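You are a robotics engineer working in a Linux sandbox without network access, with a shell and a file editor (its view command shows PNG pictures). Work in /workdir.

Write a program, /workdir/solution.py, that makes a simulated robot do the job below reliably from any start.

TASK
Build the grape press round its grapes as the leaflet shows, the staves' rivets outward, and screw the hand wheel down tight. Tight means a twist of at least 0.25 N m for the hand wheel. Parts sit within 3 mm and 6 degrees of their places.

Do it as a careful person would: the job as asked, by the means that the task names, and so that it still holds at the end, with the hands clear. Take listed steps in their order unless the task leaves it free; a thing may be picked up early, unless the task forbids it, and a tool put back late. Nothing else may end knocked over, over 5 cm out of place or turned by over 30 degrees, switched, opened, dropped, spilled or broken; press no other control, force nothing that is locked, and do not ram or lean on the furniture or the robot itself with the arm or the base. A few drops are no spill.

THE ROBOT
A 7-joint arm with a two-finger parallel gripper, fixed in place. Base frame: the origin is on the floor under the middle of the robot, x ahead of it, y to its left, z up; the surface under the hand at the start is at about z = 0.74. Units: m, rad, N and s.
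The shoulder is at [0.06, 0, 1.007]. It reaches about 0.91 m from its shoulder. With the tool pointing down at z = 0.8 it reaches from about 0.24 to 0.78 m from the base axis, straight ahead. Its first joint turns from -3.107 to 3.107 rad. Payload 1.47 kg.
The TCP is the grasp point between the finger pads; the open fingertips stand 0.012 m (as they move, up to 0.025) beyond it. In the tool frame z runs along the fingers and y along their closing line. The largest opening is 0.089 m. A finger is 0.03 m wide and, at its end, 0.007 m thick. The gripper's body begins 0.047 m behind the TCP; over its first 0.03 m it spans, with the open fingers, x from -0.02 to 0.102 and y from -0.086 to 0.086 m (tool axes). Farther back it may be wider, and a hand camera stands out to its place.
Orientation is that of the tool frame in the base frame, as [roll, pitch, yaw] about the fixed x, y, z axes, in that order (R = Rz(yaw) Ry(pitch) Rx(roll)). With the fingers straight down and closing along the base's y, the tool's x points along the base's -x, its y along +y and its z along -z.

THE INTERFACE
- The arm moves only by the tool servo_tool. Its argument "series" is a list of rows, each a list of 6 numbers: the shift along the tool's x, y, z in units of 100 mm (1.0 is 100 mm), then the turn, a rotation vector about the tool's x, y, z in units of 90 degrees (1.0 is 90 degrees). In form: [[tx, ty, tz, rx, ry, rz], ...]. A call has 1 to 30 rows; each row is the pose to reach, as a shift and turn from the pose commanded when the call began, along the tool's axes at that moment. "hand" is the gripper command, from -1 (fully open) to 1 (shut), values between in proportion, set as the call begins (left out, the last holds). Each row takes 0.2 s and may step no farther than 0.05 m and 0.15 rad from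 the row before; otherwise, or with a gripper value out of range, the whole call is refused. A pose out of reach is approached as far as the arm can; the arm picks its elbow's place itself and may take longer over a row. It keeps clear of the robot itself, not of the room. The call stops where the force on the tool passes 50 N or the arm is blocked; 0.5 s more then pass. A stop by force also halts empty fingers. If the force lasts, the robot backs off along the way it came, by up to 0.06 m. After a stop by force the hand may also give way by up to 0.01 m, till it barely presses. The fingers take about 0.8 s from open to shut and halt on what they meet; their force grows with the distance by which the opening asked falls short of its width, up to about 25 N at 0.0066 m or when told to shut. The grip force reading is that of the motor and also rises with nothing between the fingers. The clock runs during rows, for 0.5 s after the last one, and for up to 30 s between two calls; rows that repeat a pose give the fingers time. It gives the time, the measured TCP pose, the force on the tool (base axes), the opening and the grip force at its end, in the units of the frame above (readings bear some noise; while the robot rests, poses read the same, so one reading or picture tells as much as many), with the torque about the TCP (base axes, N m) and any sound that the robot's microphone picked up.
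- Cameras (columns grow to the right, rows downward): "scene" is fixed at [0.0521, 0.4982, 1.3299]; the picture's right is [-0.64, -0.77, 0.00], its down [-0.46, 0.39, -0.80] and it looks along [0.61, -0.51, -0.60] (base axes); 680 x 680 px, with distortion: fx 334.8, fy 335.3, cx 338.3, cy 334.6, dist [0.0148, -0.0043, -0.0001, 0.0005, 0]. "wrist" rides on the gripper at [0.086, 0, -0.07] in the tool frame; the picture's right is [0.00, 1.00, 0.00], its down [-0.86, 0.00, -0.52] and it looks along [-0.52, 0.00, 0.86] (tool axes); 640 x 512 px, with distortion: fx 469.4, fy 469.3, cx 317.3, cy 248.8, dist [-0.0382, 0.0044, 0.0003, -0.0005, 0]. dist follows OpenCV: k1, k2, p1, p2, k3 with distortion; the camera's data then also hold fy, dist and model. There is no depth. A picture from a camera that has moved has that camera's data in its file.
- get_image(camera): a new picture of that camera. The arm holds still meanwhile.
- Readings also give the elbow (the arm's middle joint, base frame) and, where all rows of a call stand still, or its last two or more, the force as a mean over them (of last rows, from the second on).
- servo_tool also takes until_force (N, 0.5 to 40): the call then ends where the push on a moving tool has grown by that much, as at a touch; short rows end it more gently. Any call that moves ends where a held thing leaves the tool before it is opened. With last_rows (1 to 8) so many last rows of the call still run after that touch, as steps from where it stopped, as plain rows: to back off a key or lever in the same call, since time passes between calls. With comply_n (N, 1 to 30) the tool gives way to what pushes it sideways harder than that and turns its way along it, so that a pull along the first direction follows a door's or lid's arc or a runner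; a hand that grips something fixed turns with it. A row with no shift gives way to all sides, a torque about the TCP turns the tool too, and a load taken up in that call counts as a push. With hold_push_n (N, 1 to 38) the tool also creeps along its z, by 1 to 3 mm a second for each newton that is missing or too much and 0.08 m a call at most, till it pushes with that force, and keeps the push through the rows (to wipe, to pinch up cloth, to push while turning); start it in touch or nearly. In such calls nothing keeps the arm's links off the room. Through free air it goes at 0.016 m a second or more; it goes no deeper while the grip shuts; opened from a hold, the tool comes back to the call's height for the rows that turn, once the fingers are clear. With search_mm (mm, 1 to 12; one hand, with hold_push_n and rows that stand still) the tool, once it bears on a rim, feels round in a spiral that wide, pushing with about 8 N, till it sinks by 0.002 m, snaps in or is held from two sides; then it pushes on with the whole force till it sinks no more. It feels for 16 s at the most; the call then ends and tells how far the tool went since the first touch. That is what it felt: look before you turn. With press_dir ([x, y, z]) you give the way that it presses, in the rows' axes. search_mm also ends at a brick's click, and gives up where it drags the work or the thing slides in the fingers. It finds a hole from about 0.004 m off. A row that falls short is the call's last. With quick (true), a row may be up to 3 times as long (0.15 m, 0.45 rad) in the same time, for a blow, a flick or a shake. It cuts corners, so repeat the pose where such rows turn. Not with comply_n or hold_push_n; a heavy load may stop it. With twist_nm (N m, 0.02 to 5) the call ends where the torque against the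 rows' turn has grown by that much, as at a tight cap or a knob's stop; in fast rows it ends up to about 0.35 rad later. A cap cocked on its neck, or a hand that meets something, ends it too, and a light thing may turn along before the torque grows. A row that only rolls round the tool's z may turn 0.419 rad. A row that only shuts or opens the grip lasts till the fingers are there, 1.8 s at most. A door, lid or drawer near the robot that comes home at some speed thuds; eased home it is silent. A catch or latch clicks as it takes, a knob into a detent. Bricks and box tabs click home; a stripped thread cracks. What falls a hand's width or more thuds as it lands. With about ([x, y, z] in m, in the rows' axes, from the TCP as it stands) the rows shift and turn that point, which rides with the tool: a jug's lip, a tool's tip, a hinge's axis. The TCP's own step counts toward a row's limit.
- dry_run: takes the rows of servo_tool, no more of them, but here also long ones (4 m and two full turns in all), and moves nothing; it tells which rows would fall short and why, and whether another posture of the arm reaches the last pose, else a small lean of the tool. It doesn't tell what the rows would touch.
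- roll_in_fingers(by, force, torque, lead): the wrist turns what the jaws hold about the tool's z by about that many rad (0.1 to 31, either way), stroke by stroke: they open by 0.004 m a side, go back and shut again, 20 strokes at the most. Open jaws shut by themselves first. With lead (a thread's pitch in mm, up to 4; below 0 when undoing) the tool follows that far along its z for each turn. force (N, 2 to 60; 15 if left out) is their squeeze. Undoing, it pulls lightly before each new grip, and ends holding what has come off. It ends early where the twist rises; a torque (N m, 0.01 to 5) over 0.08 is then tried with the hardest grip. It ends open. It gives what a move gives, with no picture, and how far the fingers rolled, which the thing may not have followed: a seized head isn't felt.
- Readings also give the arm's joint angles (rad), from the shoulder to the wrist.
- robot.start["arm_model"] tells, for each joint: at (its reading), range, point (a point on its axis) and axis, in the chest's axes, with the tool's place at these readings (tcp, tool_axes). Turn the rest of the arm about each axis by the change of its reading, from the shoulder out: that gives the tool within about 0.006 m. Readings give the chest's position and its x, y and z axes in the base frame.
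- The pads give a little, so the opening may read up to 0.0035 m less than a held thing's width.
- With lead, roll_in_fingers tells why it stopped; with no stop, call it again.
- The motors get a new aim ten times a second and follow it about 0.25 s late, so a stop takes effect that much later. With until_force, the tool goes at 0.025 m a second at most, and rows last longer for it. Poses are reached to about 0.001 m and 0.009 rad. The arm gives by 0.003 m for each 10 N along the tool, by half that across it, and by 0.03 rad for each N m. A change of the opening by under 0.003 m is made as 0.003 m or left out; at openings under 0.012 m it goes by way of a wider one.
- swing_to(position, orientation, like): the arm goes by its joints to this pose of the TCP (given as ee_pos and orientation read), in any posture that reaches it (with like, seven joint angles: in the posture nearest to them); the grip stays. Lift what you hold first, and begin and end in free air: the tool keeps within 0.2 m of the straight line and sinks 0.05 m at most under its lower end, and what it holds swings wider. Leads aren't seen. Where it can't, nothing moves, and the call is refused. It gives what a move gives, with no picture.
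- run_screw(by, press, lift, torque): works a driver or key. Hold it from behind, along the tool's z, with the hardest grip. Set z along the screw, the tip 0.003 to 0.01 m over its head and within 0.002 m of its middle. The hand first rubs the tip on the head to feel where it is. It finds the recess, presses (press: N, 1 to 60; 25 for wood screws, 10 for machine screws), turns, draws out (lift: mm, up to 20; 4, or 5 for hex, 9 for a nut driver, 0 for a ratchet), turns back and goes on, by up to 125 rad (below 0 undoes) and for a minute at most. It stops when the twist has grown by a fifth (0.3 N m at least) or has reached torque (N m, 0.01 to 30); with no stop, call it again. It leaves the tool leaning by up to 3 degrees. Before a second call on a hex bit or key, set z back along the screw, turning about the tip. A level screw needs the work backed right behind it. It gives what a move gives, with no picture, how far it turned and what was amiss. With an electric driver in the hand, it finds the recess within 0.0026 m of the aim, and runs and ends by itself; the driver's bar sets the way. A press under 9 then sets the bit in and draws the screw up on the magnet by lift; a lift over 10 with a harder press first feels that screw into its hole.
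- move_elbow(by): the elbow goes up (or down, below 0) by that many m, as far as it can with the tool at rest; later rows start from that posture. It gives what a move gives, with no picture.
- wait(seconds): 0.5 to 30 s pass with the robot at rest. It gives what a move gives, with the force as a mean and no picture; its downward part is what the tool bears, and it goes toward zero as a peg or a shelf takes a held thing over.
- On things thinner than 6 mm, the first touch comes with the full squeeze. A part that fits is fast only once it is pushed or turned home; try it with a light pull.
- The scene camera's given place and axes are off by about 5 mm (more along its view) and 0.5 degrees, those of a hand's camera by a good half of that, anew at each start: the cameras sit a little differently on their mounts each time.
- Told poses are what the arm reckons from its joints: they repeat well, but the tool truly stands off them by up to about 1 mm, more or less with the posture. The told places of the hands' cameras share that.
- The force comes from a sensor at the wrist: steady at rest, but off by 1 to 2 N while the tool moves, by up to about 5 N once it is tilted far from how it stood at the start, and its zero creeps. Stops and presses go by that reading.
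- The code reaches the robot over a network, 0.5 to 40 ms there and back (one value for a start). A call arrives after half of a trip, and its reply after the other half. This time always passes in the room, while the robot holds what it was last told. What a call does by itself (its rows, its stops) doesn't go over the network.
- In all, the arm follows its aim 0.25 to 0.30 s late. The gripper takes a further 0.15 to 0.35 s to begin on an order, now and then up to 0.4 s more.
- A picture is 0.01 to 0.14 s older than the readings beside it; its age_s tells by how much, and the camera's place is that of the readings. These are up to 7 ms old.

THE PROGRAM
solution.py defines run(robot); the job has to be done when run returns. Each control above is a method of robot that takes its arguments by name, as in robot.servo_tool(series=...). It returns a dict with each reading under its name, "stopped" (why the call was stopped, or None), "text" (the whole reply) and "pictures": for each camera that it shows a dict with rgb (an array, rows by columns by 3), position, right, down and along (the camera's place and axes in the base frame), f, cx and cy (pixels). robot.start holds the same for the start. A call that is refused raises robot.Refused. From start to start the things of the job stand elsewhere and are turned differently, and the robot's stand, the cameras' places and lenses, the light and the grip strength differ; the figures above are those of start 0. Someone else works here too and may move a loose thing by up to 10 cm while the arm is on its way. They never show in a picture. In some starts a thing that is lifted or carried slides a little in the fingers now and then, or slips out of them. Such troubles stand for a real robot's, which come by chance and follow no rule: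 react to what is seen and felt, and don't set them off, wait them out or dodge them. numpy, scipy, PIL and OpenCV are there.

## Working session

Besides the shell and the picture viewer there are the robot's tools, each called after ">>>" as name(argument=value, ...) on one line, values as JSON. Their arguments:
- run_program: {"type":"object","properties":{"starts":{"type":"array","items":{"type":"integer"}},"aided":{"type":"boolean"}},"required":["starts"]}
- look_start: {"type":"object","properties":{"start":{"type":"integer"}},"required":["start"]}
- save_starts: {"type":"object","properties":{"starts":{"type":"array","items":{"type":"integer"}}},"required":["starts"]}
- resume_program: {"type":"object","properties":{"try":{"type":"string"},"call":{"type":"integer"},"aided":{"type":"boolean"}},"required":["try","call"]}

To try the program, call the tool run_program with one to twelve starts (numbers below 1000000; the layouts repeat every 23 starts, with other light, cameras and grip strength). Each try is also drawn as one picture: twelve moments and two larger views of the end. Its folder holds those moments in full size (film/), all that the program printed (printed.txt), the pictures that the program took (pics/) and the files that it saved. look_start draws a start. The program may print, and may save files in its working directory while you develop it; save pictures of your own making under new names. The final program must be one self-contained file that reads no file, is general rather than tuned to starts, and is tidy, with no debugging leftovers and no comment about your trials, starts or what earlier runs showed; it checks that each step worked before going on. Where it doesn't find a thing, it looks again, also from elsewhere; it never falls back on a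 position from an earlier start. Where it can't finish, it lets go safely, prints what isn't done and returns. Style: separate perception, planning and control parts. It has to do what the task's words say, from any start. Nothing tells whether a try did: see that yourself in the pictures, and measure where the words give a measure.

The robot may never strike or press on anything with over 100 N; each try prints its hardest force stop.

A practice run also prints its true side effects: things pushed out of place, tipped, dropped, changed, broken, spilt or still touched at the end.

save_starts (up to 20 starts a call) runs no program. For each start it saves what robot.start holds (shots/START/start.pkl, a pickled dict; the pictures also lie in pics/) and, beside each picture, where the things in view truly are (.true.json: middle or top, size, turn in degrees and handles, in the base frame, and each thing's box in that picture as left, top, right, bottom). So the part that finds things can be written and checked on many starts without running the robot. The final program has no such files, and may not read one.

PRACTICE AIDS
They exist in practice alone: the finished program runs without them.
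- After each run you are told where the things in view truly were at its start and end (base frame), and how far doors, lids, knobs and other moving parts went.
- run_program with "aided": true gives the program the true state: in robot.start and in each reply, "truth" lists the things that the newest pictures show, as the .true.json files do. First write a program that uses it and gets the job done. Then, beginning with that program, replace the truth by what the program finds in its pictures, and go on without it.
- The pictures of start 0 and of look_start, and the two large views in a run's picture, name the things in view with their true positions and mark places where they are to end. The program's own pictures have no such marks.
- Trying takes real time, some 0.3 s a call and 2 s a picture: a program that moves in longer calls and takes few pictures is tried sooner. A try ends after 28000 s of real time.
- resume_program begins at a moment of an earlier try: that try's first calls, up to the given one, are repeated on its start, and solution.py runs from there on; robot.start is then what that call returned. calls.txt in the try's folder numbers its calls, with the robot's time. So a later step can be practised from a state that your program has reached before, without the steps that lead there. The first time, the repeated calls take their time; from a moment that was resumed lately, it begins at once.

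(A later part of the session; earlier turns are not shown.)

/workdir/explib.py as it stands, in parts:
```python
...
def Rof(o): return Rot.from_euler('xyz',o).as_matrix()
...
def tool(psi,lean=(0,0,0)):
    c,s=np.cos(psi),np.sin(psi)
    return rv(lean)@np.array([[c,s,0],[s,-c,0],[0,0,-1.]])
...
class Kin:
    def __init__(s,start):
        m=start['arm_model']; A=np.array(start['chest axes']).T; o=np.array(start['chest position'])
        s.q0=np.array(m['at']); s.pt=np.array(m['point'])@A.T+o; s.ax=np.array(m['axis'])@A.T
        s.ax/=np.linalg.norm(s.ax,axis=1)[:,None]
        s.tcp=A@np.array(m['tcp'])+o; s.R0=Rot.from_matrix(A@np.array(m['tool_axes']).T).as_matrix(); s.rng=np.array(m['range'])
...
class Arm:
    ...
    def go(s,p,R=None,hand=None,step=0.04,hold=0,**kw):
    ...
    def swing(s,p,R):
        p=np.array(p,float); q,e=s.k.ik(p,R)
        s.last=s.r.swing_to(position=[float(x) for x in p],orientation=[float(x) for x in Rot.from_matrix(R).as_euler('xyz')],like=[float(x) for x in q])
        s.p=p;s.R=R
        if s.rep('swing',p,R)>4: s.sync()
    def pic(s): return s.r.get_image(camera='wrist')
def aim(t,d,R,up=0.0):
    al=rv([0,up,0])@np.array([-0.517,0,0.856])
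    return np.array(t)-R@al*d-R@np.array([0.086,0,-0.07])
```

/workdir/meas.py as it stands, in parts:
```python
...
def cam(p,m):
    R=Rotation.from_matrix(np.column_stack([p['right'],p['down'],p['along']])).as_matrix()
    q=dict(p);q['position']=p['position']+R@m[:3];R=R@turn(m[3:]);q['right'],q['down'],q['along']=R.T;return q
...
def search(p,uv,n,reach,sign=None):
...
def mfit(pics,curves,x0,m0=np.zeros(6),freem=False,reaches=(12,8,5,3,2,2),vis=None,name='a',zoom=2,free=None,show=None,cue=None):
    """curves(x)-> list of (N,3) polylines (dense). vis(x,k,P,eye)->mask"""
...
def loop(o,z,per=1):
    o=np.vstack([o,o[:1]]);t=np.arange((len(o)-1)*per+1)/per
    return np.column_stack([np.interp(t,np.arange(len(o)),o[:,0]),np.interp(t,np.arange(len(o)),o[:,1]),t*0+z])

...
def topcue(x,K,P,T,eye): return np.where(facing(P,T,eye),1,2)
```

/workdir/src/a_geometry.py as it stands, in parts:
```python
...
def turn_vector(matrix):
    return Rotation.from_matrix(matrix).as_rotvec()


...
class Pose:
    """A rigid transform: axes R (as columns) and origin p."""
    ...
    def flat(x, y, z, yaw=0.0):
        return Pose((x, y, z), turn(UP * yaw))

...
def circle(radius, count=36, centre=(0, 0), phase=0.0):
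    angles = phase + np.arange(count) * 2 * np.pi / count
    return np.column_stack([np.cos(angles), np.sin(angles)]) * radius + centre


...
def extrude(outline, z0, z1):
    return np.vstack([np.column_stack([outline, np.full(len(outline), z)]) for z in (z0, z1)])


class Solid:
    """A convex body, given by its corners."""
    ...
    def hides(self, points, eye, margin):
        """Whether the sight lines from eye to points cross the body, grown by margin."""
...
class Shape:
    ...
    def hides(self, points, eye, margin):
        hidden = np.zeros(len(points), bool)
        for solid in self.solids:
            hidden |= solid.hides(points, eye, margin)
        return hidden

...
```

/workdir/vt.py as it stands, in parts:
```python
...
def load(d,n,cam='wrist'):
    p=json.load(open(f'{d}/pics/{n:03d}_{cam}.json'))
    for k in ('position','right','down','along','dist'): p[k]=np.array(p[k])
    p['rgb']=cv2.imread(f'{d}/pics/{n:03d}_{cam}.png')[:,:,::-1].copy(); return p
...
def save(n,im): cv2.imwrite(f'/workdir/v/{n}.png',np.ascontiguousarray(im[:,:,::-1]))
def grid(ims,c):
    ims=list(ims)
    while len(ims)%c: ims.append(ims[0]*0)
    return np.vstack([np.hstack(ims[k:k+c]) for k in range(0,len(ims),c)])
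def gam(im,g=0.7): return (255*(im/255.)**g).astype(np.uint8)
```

View /workdir/v/a.png

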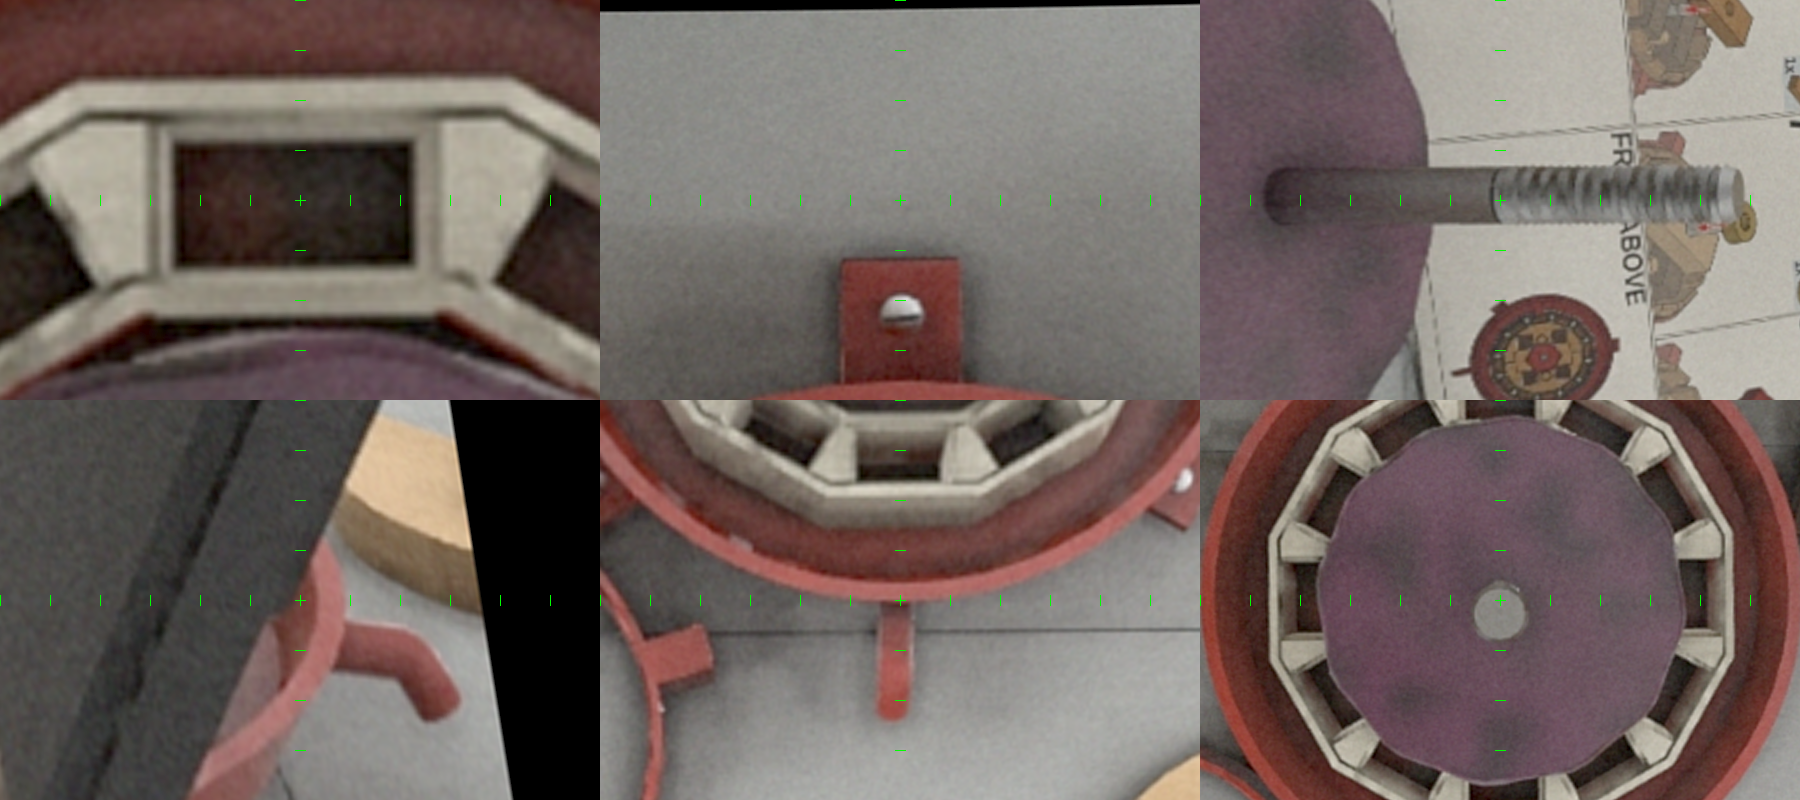

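```bash
cd /workdir
cat explib.py > solution.py; cat >> solution.py <<'E'
PR=np.array([.55006,.04878,.74]);PY=0.0101
def H(a): return np.array([np.cos(a),np.sin(a),0.])
Z=np.array([0,0,1.])
def hand(w): return float(1-2*w/0.0887)
def settle(a,p,R,pt=(0,0,0),n=3):
    pt=np.array(pt)
    for k in range(n):
        l=a.last;e=(p+R@pt)-(np.array(l['ee_pos'])+Rof(l['orientation'])@pt)
        print('   settle',(e*1000).round(2))
        if np.linalg.norm(e[:2])<0.0003: break
        a.go(a.p+e,a.R)
def run(robot):
    a=Arm(robot)
    a.swing([0.5,0.05,1.05],tool(0))
    a.go([0.45,-0.1,0.95])
    for h in (-0.5,0,0.5,0.75,1,0.5,0):
        a.go(a.p,hand=h); l=a.pic()
        w=l['pictures']['wrist'];R=Rof(l['orientation']);print(R.T@(w['position']-l['ee_pos']),R.T@w['right'],R.T@w['along'])
    racks=[(np.array([.6148,.2915,.752]),np.radians(85),-1),(np.array([.6028,-.1495,.752]),np.radians(-107),1)]
    for (c,yaw,sg),socks in zip(racks,([6,5,4,3,2,1],[7,8,9,10,11,0])):
        cells=[(x,y) for y in (-sg*0.029,sg*0.029) for x in (-.05,0,.05)]
        for (x,y),k in zip(cells,socks):
            foot=c+H(yaw)*x+H(yaw+np.pi/2)*y
            R=tool(yaw+sg*np.pi/2);g=foot-H(yaw)*0.002+Z*0.109
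            a.go([a.p[0],a.p[1],0.96]);a.go(g*[1,1,0]+Z*0.96,R,hand=hand(0.03))
            a.go(g+Z*0.05)
            if k in(6,7,1): a.pic()
            a.go(g,step=0.02);settle(a,g,R)
            a.go(a.p,hand=1,hold=2)
            if k in(6,7,1): a.pic()
            a.go(a.p+Z*0.025,step=0.008);a.go(g*[1,1,0]+Z*0.985)
            a.pic()
            al=PY+k*np.pi/6;R=tool(al+sg*np.pi/2);s=PR+H(al)*(0.069-0.002)+Z*(0.0588+0.109)
            a.go(s*[1,1,0]+Z*0.985+H(al)*0.01,R)
            a.go(s+Z*0.05);a.go(s+Z*0.004,step=0.02);settle(a,s+Z*0.004,R,(0,0,.109))
            if k in(6,7,1): a.pic()
            a.go(a.p-Z*0.03,step=0.00101,until_force=6)
            a.go(a.p,hand=hand(0.018),hold=2)
            a.go(a.p+Z*0.04,step=0.015)
    a.go(a.p+Z*0.04,hand=-1)
    for ps in (0,1.6,-1.6):
        R=tool(ps); a.go(aim(PR+Z*0.12,0.24,R),R); a.pic()
E
```

```text
(no output)
```

>>> run_program(starts=[0])

```text
start 0: the program crashed; ended at 6 s after 4 calls; force stops 0; side effects: none; picture: runs/005_start0/film.png
truly, at the start (base frame, m): oak stave middle [0.591, 0.344, 0.807], turned 85.0 degrees; oak stave middle [0.586, 0.294, 0.807], turned 85.0 degrees; oak stave middle [0.581, 0.244, 0.807], turned 85.0 degrees; oak stave middle [0.648, 0.339, 0.807], turned 85.0 degrees; oak stave middle [0.644, 0.289, 0.807], turned 85.0 degrees; oak stave middle [0.639, 0.239, 0.807], turned 85.0 degrees; oak stave middle [0.589, -0.093, 0.807], turned -107.0 degrees; oak stave middle [0.575, -0.141, 0.807], turned -107.0 degrees; oak stave middle [0.561, -0.189, 0.807], turned -107.0 degrees; oak stave middle [0.645, -0.11, 0.807], turned -107.0 degrees; oak stave middle [0.631, -0.158, 0.807], turned -107.0 degrees; oak stave middle [0.616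, -0.206, 0.807], turned -107.0 degrees; press hoop middle [0.414, 0.199, 0.748], turned 106.0 degrees; half plate middle [0.374, -0.05, 0.758], turned 41.0 degrees; dark block middle [0.564, -0.414, 0.752], turned 132.0 degrees; half plate middle [0.449, -0.195, 0.758], turned -177.0 degrees
truly, at the end (base frame, m): oak stave middle [0.591, 0.344, 0.807], turned 85.0 degrees; oak stave middle [0.586, 0.294, 0.807], turned 85.0 degrees; oak stave middle [0.581, 0.244, 0.807], turned 85.0 degrees; oak stave middle [0.648, 0.339, 0.807], turned 85.0 degrees; oak stave middle [0.644, 0.289, 0.807], turned 85.0 degrees; oak stave middle [0.639, 0.239, 0.807], turned 85.0 degrees; oak stave middle [0.589, -0.093, 0.807], turned -107.0 degrees; oak stave middle [0.575, -0.141, 0.807], turned -107.0 degrees; oak stave middle [0.561, -0.189, 0.807], turned -107.0 degrees; oak stave middle [0.645, -0.11, 0.807], turned -107.0 degrees; oak stave middle [0.631, -0.158, 0.807], turned -107.0 degrees; oak stave middle [0.616, -0.206, 0.807], turned -107.0 degrees; press hoop middle [0.414, 0.199, 0.748], turned 106.0 degrees; half plate middle [0.374, -0.05, 0.758], turned 41.0 degrees; dark block middle [0.564, -0.414, 0.752], turned 132.0 degrees; half plate middle [0.449, -0.195, 0.758], turned -177.0 degrees
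swing [0.5  0.05 1.05] err [-0.2  0.2  0.5] [0. 5. 2.] None [0.154, -0.12, -0.038, 1.932, -0.003, 1.335, 0.115] 3.5 F [-0.2, 0.3, -0.1] [-0.04, -0.03, 0.01] 0.0887 0.1
go [ 0.45 -0.1   0.95] err [-0.2 -0.3 -0.3] [2. 1. 3.] None [-0.002, -0.208, -0.239, 2.306, -0.056, 1.04, -0.211] 5.0 F [0.2, 0.2, 0.1] [-0.03, 0.03, -0.02] 0.0887 0.0
go [ 0.45 -0.1   0.95] err [ 0.   0.3 -0.2] [0. 1. 3.] None [-0.002, -0.208, -0.237, 2.306, -0.056, 1.038, -0.208] 6.2 F [0.2, 0.3, 0.1] [-0.03, 0.04, 0.01] 0.0668 0.1 mean force: [0.07, 0.25, 0.19]
Traceback (most recent call last):
  File "solution.py", line 85, in run
    w=l['pictures']['wrist'];R=Rof(l['orientation']);print(R.T@(w['position']-l['ee_pos']),R.T@w['right'],R.T@w['along'])
                                   ~^^^^^^^^^^^^^^^
KeyError: 'orientation'
```

```bash
cd /workdir; sed -i "s/w=l\['pictures'\]\['wrist'\];R=Rof/print(l.keys());w=l['pictures']['wrist'];l=a.last;R=Rof/" solution.py
```

```text
(no output)
```

>>> run_program(starts=[0])

```text
start 0: the program ran to its end; ended at 335 s after 254 calls; force stops 0; side effects: none; picture: runs/006_start0/film.png
truly, at the start (base frame, m): oak stave middle [0.591, 0.344, 0.807], turned 85.0 degrees; oak stave middle [0.586, 0.294, 0.807], turned 85.0 degrees; oak stave middle [0.581, 0.244, 0.807], turned 85.0 degrees; oak stave middle [0.648, 0.339, 0.807], turned 85.0 degrees; oak stave middle [0.644, 0.289, 0.807], turned 85.0 degrees; oak stave middle [0.639, 0.239, 0.807], turned 85.0 degrees; oak stave middle [0.589, -0.093, 0.807], turned -107.0 degrees; oak stave middle [0.575, -0.141, 0.807], turned -107.0 degrees; oak stave middle [0.561, -0.189, 0.807], turned -107.0 degrees; oak stave middle [0.645, -0.11, 0.807], turned -107.0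 degrees; oak stave middle [0.631, -0.158, 0.807], turned -107.0 degrees; oak stave middle [0.616, -0.206, 0.807], turned -107.0 degrees; press hoop middle [0.414, 0.199, 0.748], turned 106.0 degrees; half plate middle [0.374, -0.05, 0.758], turned 41.0 degrees; dark block middle [0.564, -0.414, 0.752], turned 132.0 degrees; half plate middle [0.449, -0.195, 0.758], turned -177.0 degrees
truly, at the end (base frame, m): oak stave middle [0.515, 0.11, 0.831], turned 120.0 degrees; oak stave middle [0.49, 0.085, 0.831], turned 151.0 degrees; oak stave middle [0.48, 0.05, 0.831], turned -180.0 degrees; oak stave middle [0.61, 0.085, 0.831], turned 30.0 degrees; oak stave middle [0.585, 0.11, 0.831], turned 60.0 degrees; oak stave middle [0.55, 0.119, 0.831], turned 91.0 degrees; oak stave middle [0.49, 0.015, 0.831], turned -150.0 degrees; oak stave middle [0.515, -0.01, 0.831], turned -120.0 degrees; oak stave middle [0.55, -0.019, 0.831], turned -90.0 degrees; oak stave middle [0.585, -0.01, 0.831], turned -59.0 degrees; oak stave middle [0.61, 0.016, 0.831], turned -29.0 degrees; oak stave middle [0.619, 0.051, 0.831], turned 0.0 degrees; press hoop middle [0.414, 0.199, 0.748], turned 106.0 degrees; half plate middle [0.374, -0.05, 0.758], turned 41.0 degrees; dark block middle [0.564, -0.414, 0.752], turned 132.0 degrees; half plate middle [0.449, -0.195, 0.758], turned -177.0 degrees
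-0.098] 307.3 F [0.3, -0.1, -0.7] [0.04, 0.06, -0.01] 0.0088 25.3
go [0.6271 0.0496 0.985 ] err [ 0.  -0.4  0.1] [-4. -2. -5.] None [-0.073, 0.33, 0.194, 1.571, -0.07, 1.244, -1.445] 310.7 F [0.1, -0.5, -0.1] [0.09, 0.03, -0.01] 0.0088 24.7
go [0.6171 0.0495 0.9578] err [ 0.   0.2 -0.1] [ 4. -3. -5.] None [-0.08, 0.311, 0.194, 1.679, -0.061, 1.157, -1.447] 311.6 F [0.0, -0.4, -0.2] [0.07, 0.01, 0.0] 0.0088 25.4
go [0.6171 0.0495 0.9118] err [ 0.2  0.3 -0.3] [ 4. -3. -7.] None [-0.079, 0.351, 0.19, 1.758, -0.072, 1.038, -1.44] 312.7 F [-0.1, -0.4, -0.1] [0.07, -0.01, -0.01] 0.0088 25.1
   settle [-0.52 -0.78  0.3 ]
go [0.6165 0.0487 0.9121] err [0.2 0.4 0.6] [ 4. -3. -5.] None [-0.08, 0.347, 0.19, 1.759, -0.07, 1.04, -1.442] 313.4 F [-0.1, -0.3, -0.2] [0.05, 0.0, -0.01] 0.0088 25.1
   settle [ 0.08 -0.08 -0.9 ]
go [0.6165 0.0487 0.8821] err [0.7 0.  5.8] [ 4. -3. -5.] stopped in row 30: the force on the tool changed by as much as was asked; the commanded pose now lies on the row's line, as far along as the tool got [-0.079, 0.377, 0.188, 1.791, -0.079, 0.979, -1.436] 319.9 F [0.2, -0.2, 1.0] [0.02, 0.05, 0.0] 0.0088 25.1 stopped in row 30: the force on the tool changed by as much as was asked; the commanded pose now lies on the row's line, as far along as the tool got
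go [0.6172 0.0487 0.8879] err [0. 0. 0.] [0. 0. 0.] None [-0.079, 0.377, 0.188, 1.791, -0.079, 0.979, -1.436] 321.4 F [0.0, -0.1, 0.3] [0.02, 0.01, -0.01] 0.018 0.0 mean force: [0.0, -0.17, 0.47]
go [0.6172 0.0487 0.9279] err [-0.5 -0.2 -0.2] [0. 0. 0.] None [-0.084, 0.332, 0.194, 1.735, -0.068, 1.079, -1.443] 322.5 F [0.0, -0.3, -0.1] [0.05, 0.01, -0.01] 0.018 0.1
go [0.6172 0.0487 0.9679] err [-0.6 -0.1 -0.2] [-1. -4. -0.] None [-0.084, 0.298, 0.197, 1.667, -0.059, 1.176, -1.45] 324.0 F [-0.3, -0.3, 0.1] [0.05, -0.03, -0.01] 0.0887 0.1
go [0.5881 0.0488 0.9954] err [-0.8  0.5 -0.6] [-4. -4.  2.] None [0.049, 0.182, 0.051, 1.738, -0.012, 1.22, 0.101] 326.9 F [-0.1, -0.2, 0.3] [0.04, -0.01, 0.0] 0.0887 0.1
go [0.5489 0.0868 0.9954] err [-0.9 -0.1  0.2] [-7.  1.  7.] None [0.014, 0.073, 0.169, 1.873, -0.019, 1.201, -1.417] 329.9 F [-0.2, -0.2, 0.0] [0.04, -0.01, -0.01] 0.0887 0.1
go [0.5489 0.0107 0.9954] err [-0.4 16.7 -0.3] [   0.    1. -694.] None [-0.824, 1.674, 2.293, 1.775, -1.527, 2.299, -3.061] 335.4 F [-0.3, -0.4, 0.5] [0.07, -0.03, 0.0] 0.0887 0.1 out of reach, approached as far as the arm can: row 19 (row 19: joint 7 at its end (1 is at the shoulder); short by 0.004 m and 0.157 rad)
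```

```bash
cd /workdir; head -24 runs/006_start0/printed.txt | cut -c1-200 | grep -v '^dict' | awk '/^go/{print $(NF-6),$(NF-5),$(NF-4),$(NF-3)} /^\[/{print}'; grep -m1 dict runs/006_start0/printed.txt; grep -E 'stopped in' runs/006_start0/printed.txt | sed -E 's/stopped in (row [0-9]+).*got \[.*\] [0-9.]+ F/\1/; s/stopped in.*//' | cut -c1-170; grep settle runs/006_start0/printed.txt | tr -d '\n' | sed 's/settle//g; s/  */ /g' | cut -c1-1200; echo; ls runs/006_start0/pics | grep png | tr '\n' ' '
```

```text
0.4, 0.4] [-0.06, 0.01,
0.0668 0.1 mean force:
[ 0.08632778  0.00061884 -0.07068904] [ 1.20259433e-03  1.00000728e+00 -9.93879735e-04] [-0.5176426   0.00153694  0.85561807]
0.0448 0.2 mean force:
[ 0.08632778  0.00061884 -0.07068904] [ 1.20259433e-03  1.00000728e+00 -9.93879735e-04] [-0.5176426   0.00153694  0.85561807]
0.022 0.0 mean force:
[ 0.08622778  0.00061864 -0.07068894] [ 1.30259408e-03  1.00000748e+00 -9.93980453e-04] [-0.5176426   0.00153694  0.85561807]
0.0108 0.1 mean force:
[ 0.08622768  0.00061828 -0.07078894] [ 1.20259433e-03  1.00000728e+00 -9.93879735e-04] [-0.5176426   0.00153694  0.85561807]
0.0 20.2 mean force:
[ 0.08622778  0.00061864 -0.07068894] [ 1.20259433e-03  1.00000728e+00 -9.93879735e-04] [-0.5176426   0.00153694  0.85561807]
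0.022 0.1 mean force:
[ 0.08622778  0.00061864 -0.07068894] [ 1.30259408e-03  1.00000748e+00 -9.93980453e-04] [-0.5176426   0.00153694  0.85561807]
0.0439 0.0 mean force:
[ 0.08622778  0.00061864 -0.07068894] [ 1.20259433e-03  1.00000728e+00 -9.93879735e-04] [-0.5176426   0.00153694  0.85561807]
0.2, 0.0] [-0.03, -0.02,
dict_keys(['stopped', 'text', 'taken', 'pictures'])
go [0.4825 0.0479 0.8818] err [0.4 0.6 6. ] [ 7. -4. -4.] row 29 [0.0, 0.8, 1.1] [-0.01, -0.01, 0.0] 0.0088 24.9 
go [0.4933 0.0824 0.8825] err [-0.8  0.2  2.4] [-5.  5.  2.] row 30 [-0.9, 1.1, 1.3] [0.04, 0.1, -0.01] 0.0088 25.5 
go [0.5162 0.107  0.8816] err [0.  0.2 2.7] [-3. -2. -1.] row 30 [-0.1, 0.7, 0.7] [0.16, -0.01, -0.02] 0.0088 25.2 
go [0.5492 0.1172 0.882 ] err [ 0.2 -0.   2.9] [-2.  1.  1.] row 30 [0.2, -0.4, 0.9] [0.07, 0.06, -0.02] 0.0088 25.1 
go [0.5826 0.1076 0.8814] err [0.6 0.2 3.5] [ 0. -3.  8.] row 30 [0.0, -0.2, 0.9] [0.06, 0.06, -0.01] 0.0088 24.9 
go [0.4935 0.0149 0.8817] err [-0.8  0.4 21.6] [ 9.  7. -1.] row 12 [-1.3, 1.5, 0.4] [0.28, 0.18, -0.04] 0.0088 25.0 
go [ 0.5163 -0.0076  0.8819] err [ 0.5 -0.6  6.5] [-6. -7. -2.] row 29 [-0.3, -0.2, 0.9] [0.07, -0.03, -0.01] 0.0088 25.0 
go [ 0.5514 -0.0174  0.8822] err [-1.3 -0.2 21.2] [-1.  8. -7.] row 13 [-0.7, 0.1, 0.2] [0.07, 0.01, -0.01] 0.0088 24.7 
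go [ 0.5826 -0.0084  0.8808] err [1.1 0.4 4.9] [-1. -6.  3.] row 30 [-0.4, 0.0, 1.0] [0.08, 0.04, -0.02] 0.0088 24.8 
go [0.6089 0.0166 0.8818] err [-0.7 -0.4  2.8] [-1.  2.  4.] row 30 [-0.1, -0.4, 0.8] [0.06, 0.01, -0.01] 0.0088 24.9 
go [0.6165 0.0487 0.8821] err [0.7 0.  5.8] [ 4. -3. -5.] row 30 [0.2, -0.2, 1.0] [0.02, 0.05, 0.0] 0.0088 25.1 
 [0.18 0.23 0.2 ] [-0.23 0.3 -0.1 ] [ 0.19 0.4 -0. ] [-0.51 -0.9 0.1 ] [1.04 0.24 2.8 ] [ 0.14 0.64 -0.8 ] [0.34 0.24 0.7 ] [0.82 0.94 0.9 ] [ 0.32 -0.16 -0.2 ] [ 0.42 -0.06 -0. ] [-0.01 0.44 -0.2 ] [0.09 0.54 1.1 ] [ 0.39 -0.86 -1.1 ] [-0.32 0.1 -0.1 ] [ 0.26 0.21 -0. ] [ 0.26 0.21 -0.1 ] [ 0.26 0.97 -0.5 ] [ 0.26 -0.53 1. ] [-0.44 0.27 -0.2 ] [-0.23 1.47 0.2 ] [0.09 0.07 0.2 ] [ 0.02 0.58 -1. ] [0.42 0.38 0.6 ] [-0.18 -0.22 -0.1 ] [-0.4 0.49 -0.4 ] [ 0.2 -0.11 1. ] [-1.23 0.79 -0.4 ] [-0.13 -0.11 -0.1 ] [0.35 1.18 0.5 ] [ 0.71 -0.25 0.3 ] [-0.19 0.25 0.3 ] [1.27 0.61 0.8 ] [0.27 0.51 0.5 ] [-0.43 -0.29 0.6 ] [ 0.31 0.19 -0.1 ] [ 0.41 -0.01 -0. ] [ 0.41 -0.01 -0. ] [ 1.45 0.69 -1.1 ] [ 0.05 0.49 -0.1 ] [-0.85 -0.61 -0.3 ] [-0.81 1.94 0.09] [ 0.19 -0.06 -1.21] [ 1.73 -0.32 0. ] [0.03 0.78 0. ] [-0.57 0.08 0. ] [0.45 0.66 0.4 ] [ 1.05 -0.04 0.6 ] [-0.86 0.16 -0.6 ] [-1.36 -0.05 -0.5 ] [ 0.24 0.05 -0.7 ] [-1.92 0.53 -0.6 ] [ 0.76 -0.16 0.5 ] [-0.42 0.13 -0.9 ] [0.02 0.43 0.5 ] [0.12 0.43 0.5 ] [ 0.12 0.33 -0.9 ] [ 0.49 0.78 -0. ] [-0.02 -0.03 0.6 ] [0.3 0.42 0.5 ] [-0.4 -0.38 0.4 ] [ 0.3 0.72 -0.7 ] [-0.52 -0.78 0.3 ] [ 0.08 -0.08 -0.9 ]

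000_scene.png 000_wrist.png 005_wrist.png 007_wrist.png 009_wrist.png 012_wrist.png 014_wrist.png 016_wrist.png 018_wrist.png 023_wrist.png 026_wrist.png 030_wrist.png 038_wrist.png 055_wrist.png 079_wrist.png 103_wrist.png 123_wrist.png 136_wrist.png 141_wrist.png 144_wrist.png 152_wrist.png 160_wrist.png 167_wrist.png 170_wrist.png 178_wrist.png 193_wrist.png 214_wrist.png 233_wrist.png 255_wrist.png 274_wrist.png 285_wrist.png 288_wrist.png 290_wrist.png 
```

```bash
cd /workdir; cat > /tmp/n.py <<'E'
import sys;sys.path.insert(0,'/workdir')
from meas import *
import explib,re
d='runs/004_start0';m=np.load('m0.npy')
c=np.array([0.605,0.05,0.82])
lines=open(d+'/printed.txt').read().split('\n');k0=[i for i,l in enumerate(lines) if l.startswith('swing')][0]
Rc=np.array([[0,-0.8563,-0.5165],[1,0,0],[0,-0.5165,0.8563]]);Rc=Rotation.from_matrix(Rc).as_matrix()
def curves(x):
    T=Pose.flat(.55006,.04878,0,.0101)
    return [T(loop(circle(.08096/np.cos(np.pi/12),12,phase=np.pi/12),.79873,8)),T(loop(circle(.108,72),.79054)),T(loop(circle(.005,16),.93783)),T(loop(circle(.10286,72),.79054)),T(loop(circle(.05794/np.cos(np.pi/12),12,phase=np.pi/12),.7988,8))]
def vis(x,K,P,T,eye):
    c=(.55,.0488);g=Solid(extrude(circle(0.056,24,c),0.78,0.847)); r=Solid(extrude(circle(0.085,24,c),0.78,0.806))
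    return (K!=2)&~(g.hides(P,eye,0)|((K!=0)&(K!=4)&r.hides(P,eye,0)))
def cue(x,K,P,T,eye): return np.choose(K,[1,topcue(x,K,P,T,eye),0,-1,-1])
import io,contextlib
for j,(n,ps) in enumerate(zip((63,65,67,70,72,75,77,79,82),(0,0.8,1.6,2.3,1.0,-0.8,-1.6,-2.3,-1))):
    R=explib.tool(ps);p=explib.aim(c,0.25,R);P=load(d,n)
    C=Rotation.from_matrix(np.column_stack([P['right'],P['down'],P['along']])).as_matrix();Rt=C@Rc.T;pt=P['position']-Rt@[.0863,0,-.0705]
    with contextlib.redirect_stdout(io.StringIO()): x,m2=mfit([P],curves,[0.],m,vis=vis,cue=cue,freem=True,free=[],reaches=(3,2,1.5),name='z')
    X=np.array([.55,.0488,.799]);a=cam(P,m);b=cam(P,m2)
    f=lambda q:np.column_stack([q['right'],q['down'],q['along']])
    shift=f(a)@(f(b).T@(X-b['position']))+a['position']-X
    print('cam-cmd',((pt-p)*1e3).round(1),(turn_vector(Rt@R.T)*1e3).round(0),'| ee-cmd',re.search(r'err (\[.*?\] \[.*?\])',lines[k0+1+j]).group(1),'| seen shift',(shift*1e3).round(2))
E
python3 /tmp/n.py; python3 - <<'E'
from vt import *
d='runs/006_start0'
save('a',grid([gam(load(d,n)['rgb']) for n in (14,23,26,30,38,285)],3))
E
```

```text
cam-cmd [ 0.5 -0.8  0.4] [-2.  2.  4.] | ee-cmd [ 0.6 -0.2  0.5] [-2. -0.  2.] | seen shift [-0.01  0.06  0.03]
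cam-cmd [-0.2 -1.2 -0.8] [-4.  0.  1.] | ee-cmd [-0.3 -0.3 -0.8] [-4. -1. -1.] | seen shift [ 0.2  -0.2   0.32]
cam-cmd [ 0.1 -1.  -0.8] [-3. -3.  5.] | ee-cmd [-0.2 -0.1 -0.5] [-2. -4.  4.] | seen shift [-0.05  0.01  0.02]
cam-cmd [-0.2 -0.8  0. ] [ 1. -0.  5.] | ee-cmd [-0.5 -0.2  0.1] [3. 0. 4.] | seen shift [-0.31 -0.19  0.03]
cam-cmd [ 0.1 -0.3 -0.5] [ 3.  3. -1.] | ee-cmd [-0.3  0.2 -0.5] [ 4.  2. -3.] | seen shift [0.32 0.04 0.25]
cam-cmd [-0.3 -0.2  0.3] [-3.  2. -2.] | ee-cmd [-0.4  0.4  0.5] [-2.  3. -5.] | seen shift [-0.05 -0.16  0.13]
cam-cmd [ 0.  -0.1 -0.3] [-0. -1.  0.] | ee-cmd [ 0.1  0.1 -0.2] [-0. -2. -2.] | seen shift [-0.15 -0.08  0.05]
cam-cmd [ 0.3 -0.4 -0.3] [ 0. -4. -3.] | ee-cmd [ 0.   0.1 -0.2] [ 2. -4. -6.] | seen shift [ 0.22 -0.01  0.08]
cam-cmd [ 0.2 -0.9  0.6] [-0.  2.  5.] | ee-cmd [ 0.2 -0.4  0.6] [-1.  1.  3.] | seen shift [0.22 0.01 0.41]
```

View /workdir/v/a.png

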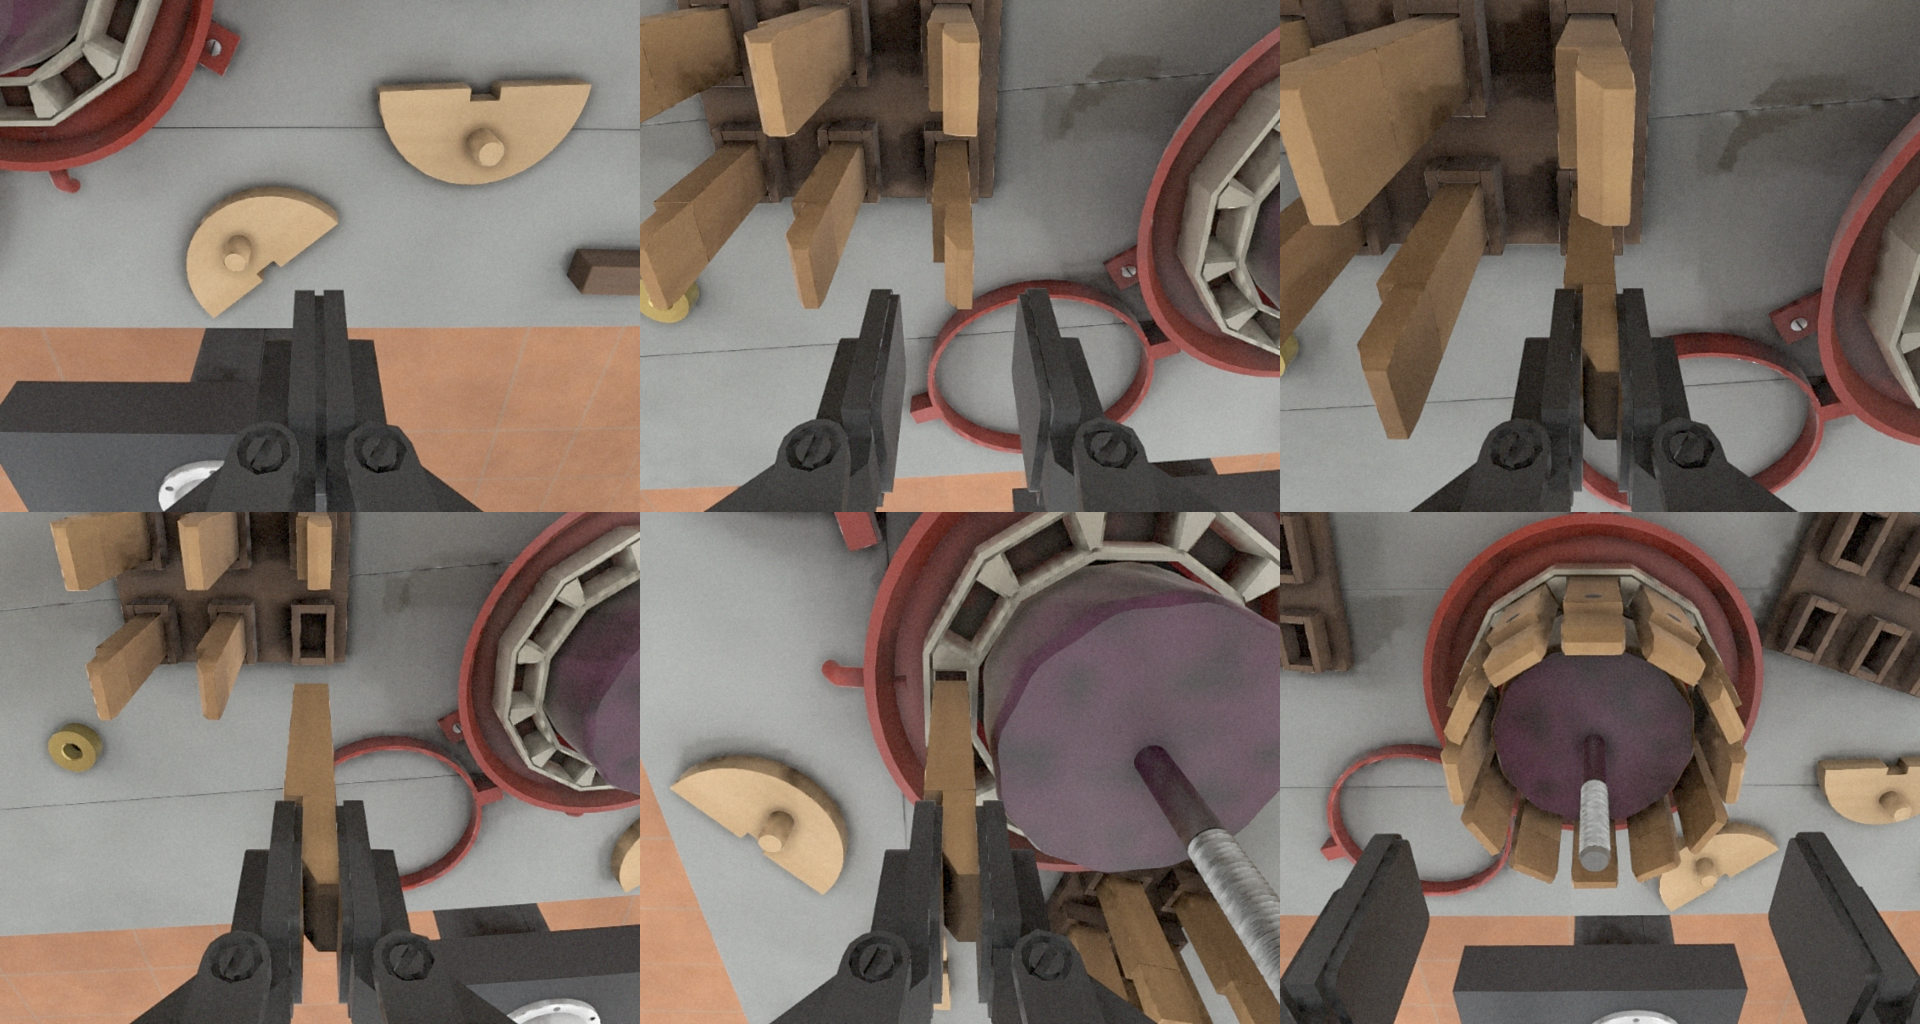

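```bash
cd /workdir
tail -9 runs/006_start0/calls.txt; python3 - <<'E'
import pickle
s=pickle.load(open('/workdir/shots/0/start.pkl','rb'))
open('/workdir/start0model.py','w').write('S0='+repr({k:s[k] for k in('arm_model','chest axes','chest position')})+'\n')
E
cat > exp2head.py <<'E'
PR=np.array([.55006,.04878,.74]);PY=0.0101
def H(a): return np.array([np.cos(a),np.sin(a),0.])
Z=np.array([0,0,1.])
def hand(w): return float(1-2*w/0.0887)
def tip(w): return 0.012+0.055*np.sqrt(1-((w/2-.009)/.055)**2)-.04204
def settle(a,p,R,pt=(0,0,0),n=3):
    pt=np.array(pt)
    for k in range(n):
        l=a.last;e=(p+R@pt)-(np.array(l['ee_pos'])+Rof(l['orientation'])@pt)
        if np.linalg.norm(e[:2])<0.0004: break
        a.go(a.p+e*[1,1,0],a.R)
def travel(a,p,psi,z=0.99,**kw):
    a.go([a.p[0],a.p[1],max(z,a.p[2])])
    cur=np.arctan2(a.R[1,0],a.R[0,0]);psi=(psi+np.pi)%(2*np.pi)-np.pi
    if abs(psi-cur)>2.5: a.go((a.p+[p[0],p[1],z])/2,tool((psi+cur)/2))
    a.go([p[0],p[1],z],tool(psi),**kw)
def pick(a,g,psi,w,z=0.99):
    travel(a,g,psi,z,hand=hand(w));a.go(g+Z*0.06);a.pic();a.go(g,step=0.02);settle(a,g,a.R)
    a.go(a.p,hand=1,hold=2);a.pic();a.go(a.p+Z*0.03,step=0.01);a.pic()
E
cat start0model.py explib.py exp2head.py > solution.py; cat >> solution.py <<'E'
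def run(robot):
    a=Arm(robot);a.k=Kin(S0)
    hy=1.8655;g=np.array([.41435,.19798,.74])+H(hy)*0.0945+Z*(0.002+tip(.014))
    pick(a,g,hy,0.035)
    a.go(a.p+Z*0.1);a.pic();robot.get_image(camera='scene')
    ps=PY+np.pi/2;t=PR+H(ps)*0.0945+Z*(0.116+0.002+tip(.014))
    travel(a,t,ps,z=0.99);a.pic();robot.get_image(camera='scene')
    a.go(t+Z*0.06);settle(a,t+Z*0.06,a.R,(-.0945,0,0));a.pic();robot.get_image(camera='scene')
    a.go(t+Z*0.034,step=0.002,until_force=3);a.pic()
    a.go(t+Z*0.015,step=0.001,until_force=5);a.pic()
    if not a.last['stopped']: a.go(t-Z*0.004,step=0.001,until_force=5);a.pic()
    a.go(a.p,hand=hand(0.03),hold=2);a.go(a.p+Z*0.08);a.pic()
E
```

```text
246 321.4 s servo_tool
247 322.5 s servo_tool
248 324.0 s servo_tool
249 326.9 s servo_tool
250 326.9 s get_image
251 329.9 s servo_tool
252 329.9 s get_image
253 335.4 s servo_tool
254 335.4 s get_image
```

>>> resume_program(try="006_start0", call=249)

```text
start 0: the program crashed; ended at 347 s after 26 calls; force stops 0; side effects: gp hoop is still touched; picture: runs/007_start0/film.png
truly, at the start (base frame, m): oak stave middle [0.591, 0.344, 0.807], turned 85.0 degrees; oak stave middle [0.586, 0.294, 0.807], turned 85.0 degrees; oak stave middle [0.581, 0.244, 0.807], turned 85.0 degrees; oak stave middle [0.648, 0.339, 0.807], turned 85.0 degrees; oak stave middle [0.644, 0.289, 0.807], turned 85.0 degrees; oak stave middle [0.639, 0.239, 0.807], turned 85.0 degrees; oak stave middle [0.589, -0.093, 0.807], turned -107.0 degrees; oak stave middle [0.575, -0.141, 0.807], turned -107.0 degrees; oak stave middle [0.561, -0.189, 0.807], turned -107.0 degrees; oak stave middle [0.645, -0.11, 0.807], turned -107.0 degrees; oak stave middle [0.631, -0.158, 0.807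], turned -107.0 degrees; oak stave middle [0.616, -0.206, 0.807], turned -107.0 degrees; press hoop middle [0.414, 0.199, 0.748], turned 106.0 degrees; half plate middle [0.374, -0.05, 0.758], turned 41.0 degrees; dark block middle [0.564, -0.414, 0.752], turned 132.0 degrees; half plate middle [0.449, -0.195, 0.758], turned -177.0 degrees
truly, at the end (base frame, m): oak stave middle [0.515, 0.111, 0.831], turned 120.0 degrees; oak stave middle [0.489, 0.085, 0.831], turned 150.0 degrees; oak stave middle [0.48, 0.05, 0.831], turned -180.0 degrees; oak stave middle [0.61, 0.085, 0.831], turned 30.0 degrees; oak stave middle [0.585, 0.11, 0.831], turned 60.0 degrees; oak stave middle [0.55, 0.12, 0.831], turned 90.0 degrees; oak stave middle [0.49, 0.015, 0.831], turned -150.0 degrees; oak stave middle [0.515, -0.01, 0.831], turned -120.0 degrees; oak stave middle [0.55, -0.019, 0.831], turned -90.0 degrees; oak stave middle [0.585, -0.01, 0.831], turned -59.0 degrees; oak stave middle [0.61, 0.016, 0.831], turned -29.0 degrees; oak stave middle [0.619, 0.051, 0.831], turned 0.0 degrees; press hoop middle [0.549, 0.14, 0.874], turned 124.0 degrees; half plate middle [0.374, -0.05, 0.758], turned 41.0 degrees; dark block middle [0.564, -0.414, 0.752], turned 132.0 degrees; half plate middle [0.449, -0.195, 0.758], turned -177.0 degrees
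1, -0.2, -1.9] [0.22, 0.06, -0.02] 0.014 25.2
go [0.3875 0.2889 0.8969] err [-0.8 -0.5  0.8] [3. 6. 1.] None [0.353, -0.023, 0.367, 2.276, 0.019, 0.89, -1.161] 338.9 F [-0.3, -0.1, -2.2] [0.19, 0.01, -0.01] 0.014 24.9
go [0.3875 0.2889 0.99  ] err [ 0.7 -0.5  1.6] [3. 5. 1.] None [0.351, -0.131, 0.351, 2.103, 0.054, 1.164, -1.187] 340.1 F [0.0, -0.4, -1.9] [0.23, 0.06, 0.0] 0.014 24.1
go [0.5491 0.1433 0.99  ] err [-0.1  0.3  1.3] [-2.  2.  2.] None [0.148, 0.12, 0.147, 1.826, -0.021, 1.199, -1.281] 342.6 F [-0.1, -0.2, -1.8] [0.05, -0.01, -0.01] 0.014 25.1
go [0.5491 0.1433 0.9429] err [ 5.2  1.6 33.2] [  2. -16.  -5.] None [0.148, 0.14, 0.145, 1.852, -0.026, 1.138, -1.274] 343.5 F [-3.6, -1.6, 40.9] [-0.24, 0.69, -0.15] 0.0144 24.6
go [0.5491 0.1433 0.9761] err [ 1.2  1.4 -0.3] [ 0. -5.  2.] None [0.148, 0.12, 0.147, 1.878, -0.023, 1.124, -1.274] 344.3 F [-2.2, -0.4, 40.1] [-0.22, 0.56, -0.12] 0.0144 25.4
go [0.5477 0.1418 0.9761] err [ 1.4  2.4 -0.3] [ 1. -7.  2.] None [0.148, 0.115, 0.147, 1.885, -0.021, 1.121, -1.276] 345.0 F [-2.1, 0.9, 40.0] [-0.19, 0.51, -0.14] 0.0144 24.6
go [0.5475 0.1409 0.9761] err [ 1.1  3.1 -0.3] [ 3. -9.  2.] None [0.147, 0.112, 0.147, 1.89, -0.021, 1.117, -1.278] 345.8 F [-2.4, 1.7, 39.7] [-0.15, 0.44, -0.16] 0.014 25.0
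go [0.5491 0.1433 0.9169] err [-0.5  1.  59.1] [ 0. -1. -0.] stopped in row 3: the force on the tool changed by as much as was asked; the commanded pose now lies on the row's line, as far along as the tool got [0.148, 0.115, 0.148, 1.881, -0.023, 1.129, -1.272] 346.9 F [-1.9, -0.8, 1.7] [-0.09, 0.31, -0.08] 0.014 25.6 stopped in row 3: the force on the tool changed by as much as was asked; the commanded pose now lies on the row's line, as far along as the tool got
Traceback (most recent call last):
  File "solution.py", line 97, in run
    a.go(t+Z*0.015,step=0.001,until_force=5);a.pic()
    ~~~~^^^^^^^^^^^^^^^^^^^^^^^^^^^^^^^^^^^^
  File "solution.py", line 56, in go
    s.last=s.r.servo_tool(series=rows,**kw)
           ~~~~~~~~~~~~~~^^^^^^^^^^^^^^^^^^
Refused: the rows must be a list of 1 to 30 entries
```

```bash
cd /workdir; head -14 runs/007_start0/printed.txt | cut -c1-190; ls runs/007_start0/pics | grep png | tr '\n' ' '; cat > show.py <<'E'
import sys,glob,cv2,numpy as np
from vt import gam,grid,save
d=sys.argv[1];ims=[]
fs=sorted(glob.glob(f'{d}/pics/*.png'))
sel=sys.argv[2:] 
fs=[f for s in sel for f in fs if int(f.split('/')[-1].split('_')[0])==int(s)] if sel else fs
for f in fs:
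    im=gam(cv2.imread(f)[:,:,::-1])
    if 'scene' in f: im=cv2.resize(im[200:456,190:510],(640,512),interpolation=cv2.INTER_CUBIC)
    im=np.ascontiguousarray(im);cv2.putText(im,f.split('/')[-1][:-4],(5,20),0,0.6,(0,255,0),2);ims.append(im)
g=grid(ims,min(3,len(ims)))
save('a',cv2.resize(g,None,fx=0.8,fy=0.8,interpolation=cv2.INTER_AREA) if len(ims)>3 else g)
E
python3 show.py runs/007_start0 $(ls runs/007_start0/pics | grep png | cut -d_ -f1 | tail -10 | head -9)
```

```text
go [0.5872 0.0493 0.9949] err [ 0.8 -0.3  0.1] [ 0. -1.  3.] None [0.047, 0.183, 0.051, 1.735, -0.014, 1.222, 0.098] 327.6 F [-0.4, -0.3, -0.2] [0.06, -0.05, -0.01] 0.0887 0.0 mean force: [-
go [0.3869 0.2884 0.99  ] err [ 0.5 -0.2  1.3] [-3.  3.  2.] None [0.365, -0.131, 0.34, 2.105, 0.047, 1.164, -1.185] 331.0 F [-0.2, -0.1, 0.2] [0.03, -0.02, 0.0] 0.0353 0.1
go [0.3869 0.2884 0.8269] err [-0.  -0.1  0.8] [-2.  5.  0.] None [0.374, 0.12, 0.349, 2.347, -0.061, 0.688, -1.1] 332.5 F [0.2, 0.2, 0.5] [-0.01, 0.03, -0.01] 0.0353 0.1
go [0.3869 0.2884 0.7669] err [-0.6 -0.5  1.2] [-2.  5.  0.] None [0.394, 0.274, 0.314, 2.372, -0.164, 0.52, -1.025] 333.9 F [-0.2, 0.0, 0.3] [0.01, -0.02, 0.0] 0.0353 0.1
go [0.3875 0.2889 0.7669] err [-0.5 -0.2  1.5] [-1.  3.  0.] None [0.396, 0.276, 0.314, 2.368, -0.166, 0.52, -1.023] 334.6 F [-0.2, -0.1, 0.4] [0.02, -0.03, -0.01] 0.0353 0.0
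go [0.3875 0.2889 0.7669] err [-0.6 -0.2  1.6] [-1.  3.  0.] None [0.398, 0.274, 0.312, 2.368, -0.168, 0.52, -1.021] 336.4 F [-0.4, 0.0, 0.7] [0.12, 0.01, -0.04] 0.014 25.0 mean force: [-0.3
go [0.3875 0.2889 0.7969] err [-0.   0.3  1.3] [4. 5. 1.] None [0.374, 0.194, 0.344, 2.363, -0.103, 0.599, -1.072] 337.7 F [-0.1, -0.2, -1.9] [0.22, 0.06, -0.02] 0.014 25.2
go [0.3875 0.2889 0.8969] err [-0.8 -0.5  0.8] [3. 6. 1.] None [0.353, -0.023, 0.367, 2.276, 0.019, 0.89, -1.161] 338.9 F [-0.3, -0.1, -2.2] [0.19, 0.01, -0.01] 0.014 24.9
go [0.3875 0.2889 0.99  ] err [ 0.7 -0.5  1.6] [3. 5. 1.] None [0.351, -0.131, 0.351, 2.103, 0.054, 1.164, -1.187] 340.1 F [0.0, -0.4, -1.9] [0.23, 0.06, 0.0] 0.014 24.1
go [0.5491 0.1433 0.99  ] err [-0.1  0.3  1.3] [-2.  2.  2.] None [0.148, 0.12, 0.147, 1.826, -0.021, 1.199, -1.281] 342.6 F [-0.1, -0.2, -1.8] [0.05, -0.01, -0.01] 0.014 25.1
go [0.5491 0.1433 0.9429] err [ 5.2  1.6 33.2] [  2. -16.  -5.] None [0.148, 0.14, 0.145, 1.852, -0.026, 1.138, -1.274] 343.5 F [-3.6, -1.6, 40.9] [-0.24, 0.69, -0.15] 0.0144 24.6
go [0.5491 0.1433 0.9761] err [ 1.2  1.4 -0.3] [ 0. -5.  2.] None [0.148, 0.12, 0.147, 1.878, -0.023, 1.124, -1.274] 344.3 F [-2.2, -0.4, 40.1] [-0.22, 0.56, -0.12] 0.0144 25.4
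go [0.5477 0.1418 0.9761] err [ 1.4  2.4 -0.3] [ 1. -7.  2.] None [0.148, 0.115, 0.147, 1.885, -0.021, 1.121, -1.276] 345.0 F [-2.1, 0.9, 40.0] [-0.19, 0.51, -0.14] 0.0144 24.6
go [0.5475 0.1409 0.9761] err [ 1.1  3.1 -0.3] [ 3. -9.  2.] None [0.147, 0.112, 0.147, 1.89, -0.021, 1.117, -1.278] 345.8 F [-2.4, 1.7, 39.7] [-0.15, 0.44, -0.16] 0.014 25.0
290_wrist.png 294_wrist.png 296_wrist.png 298_wrist.png 299_scene.png 302_wrist.png 303_scene.png 308_wrist.png 309_scene.png 311_wrist.png 
```

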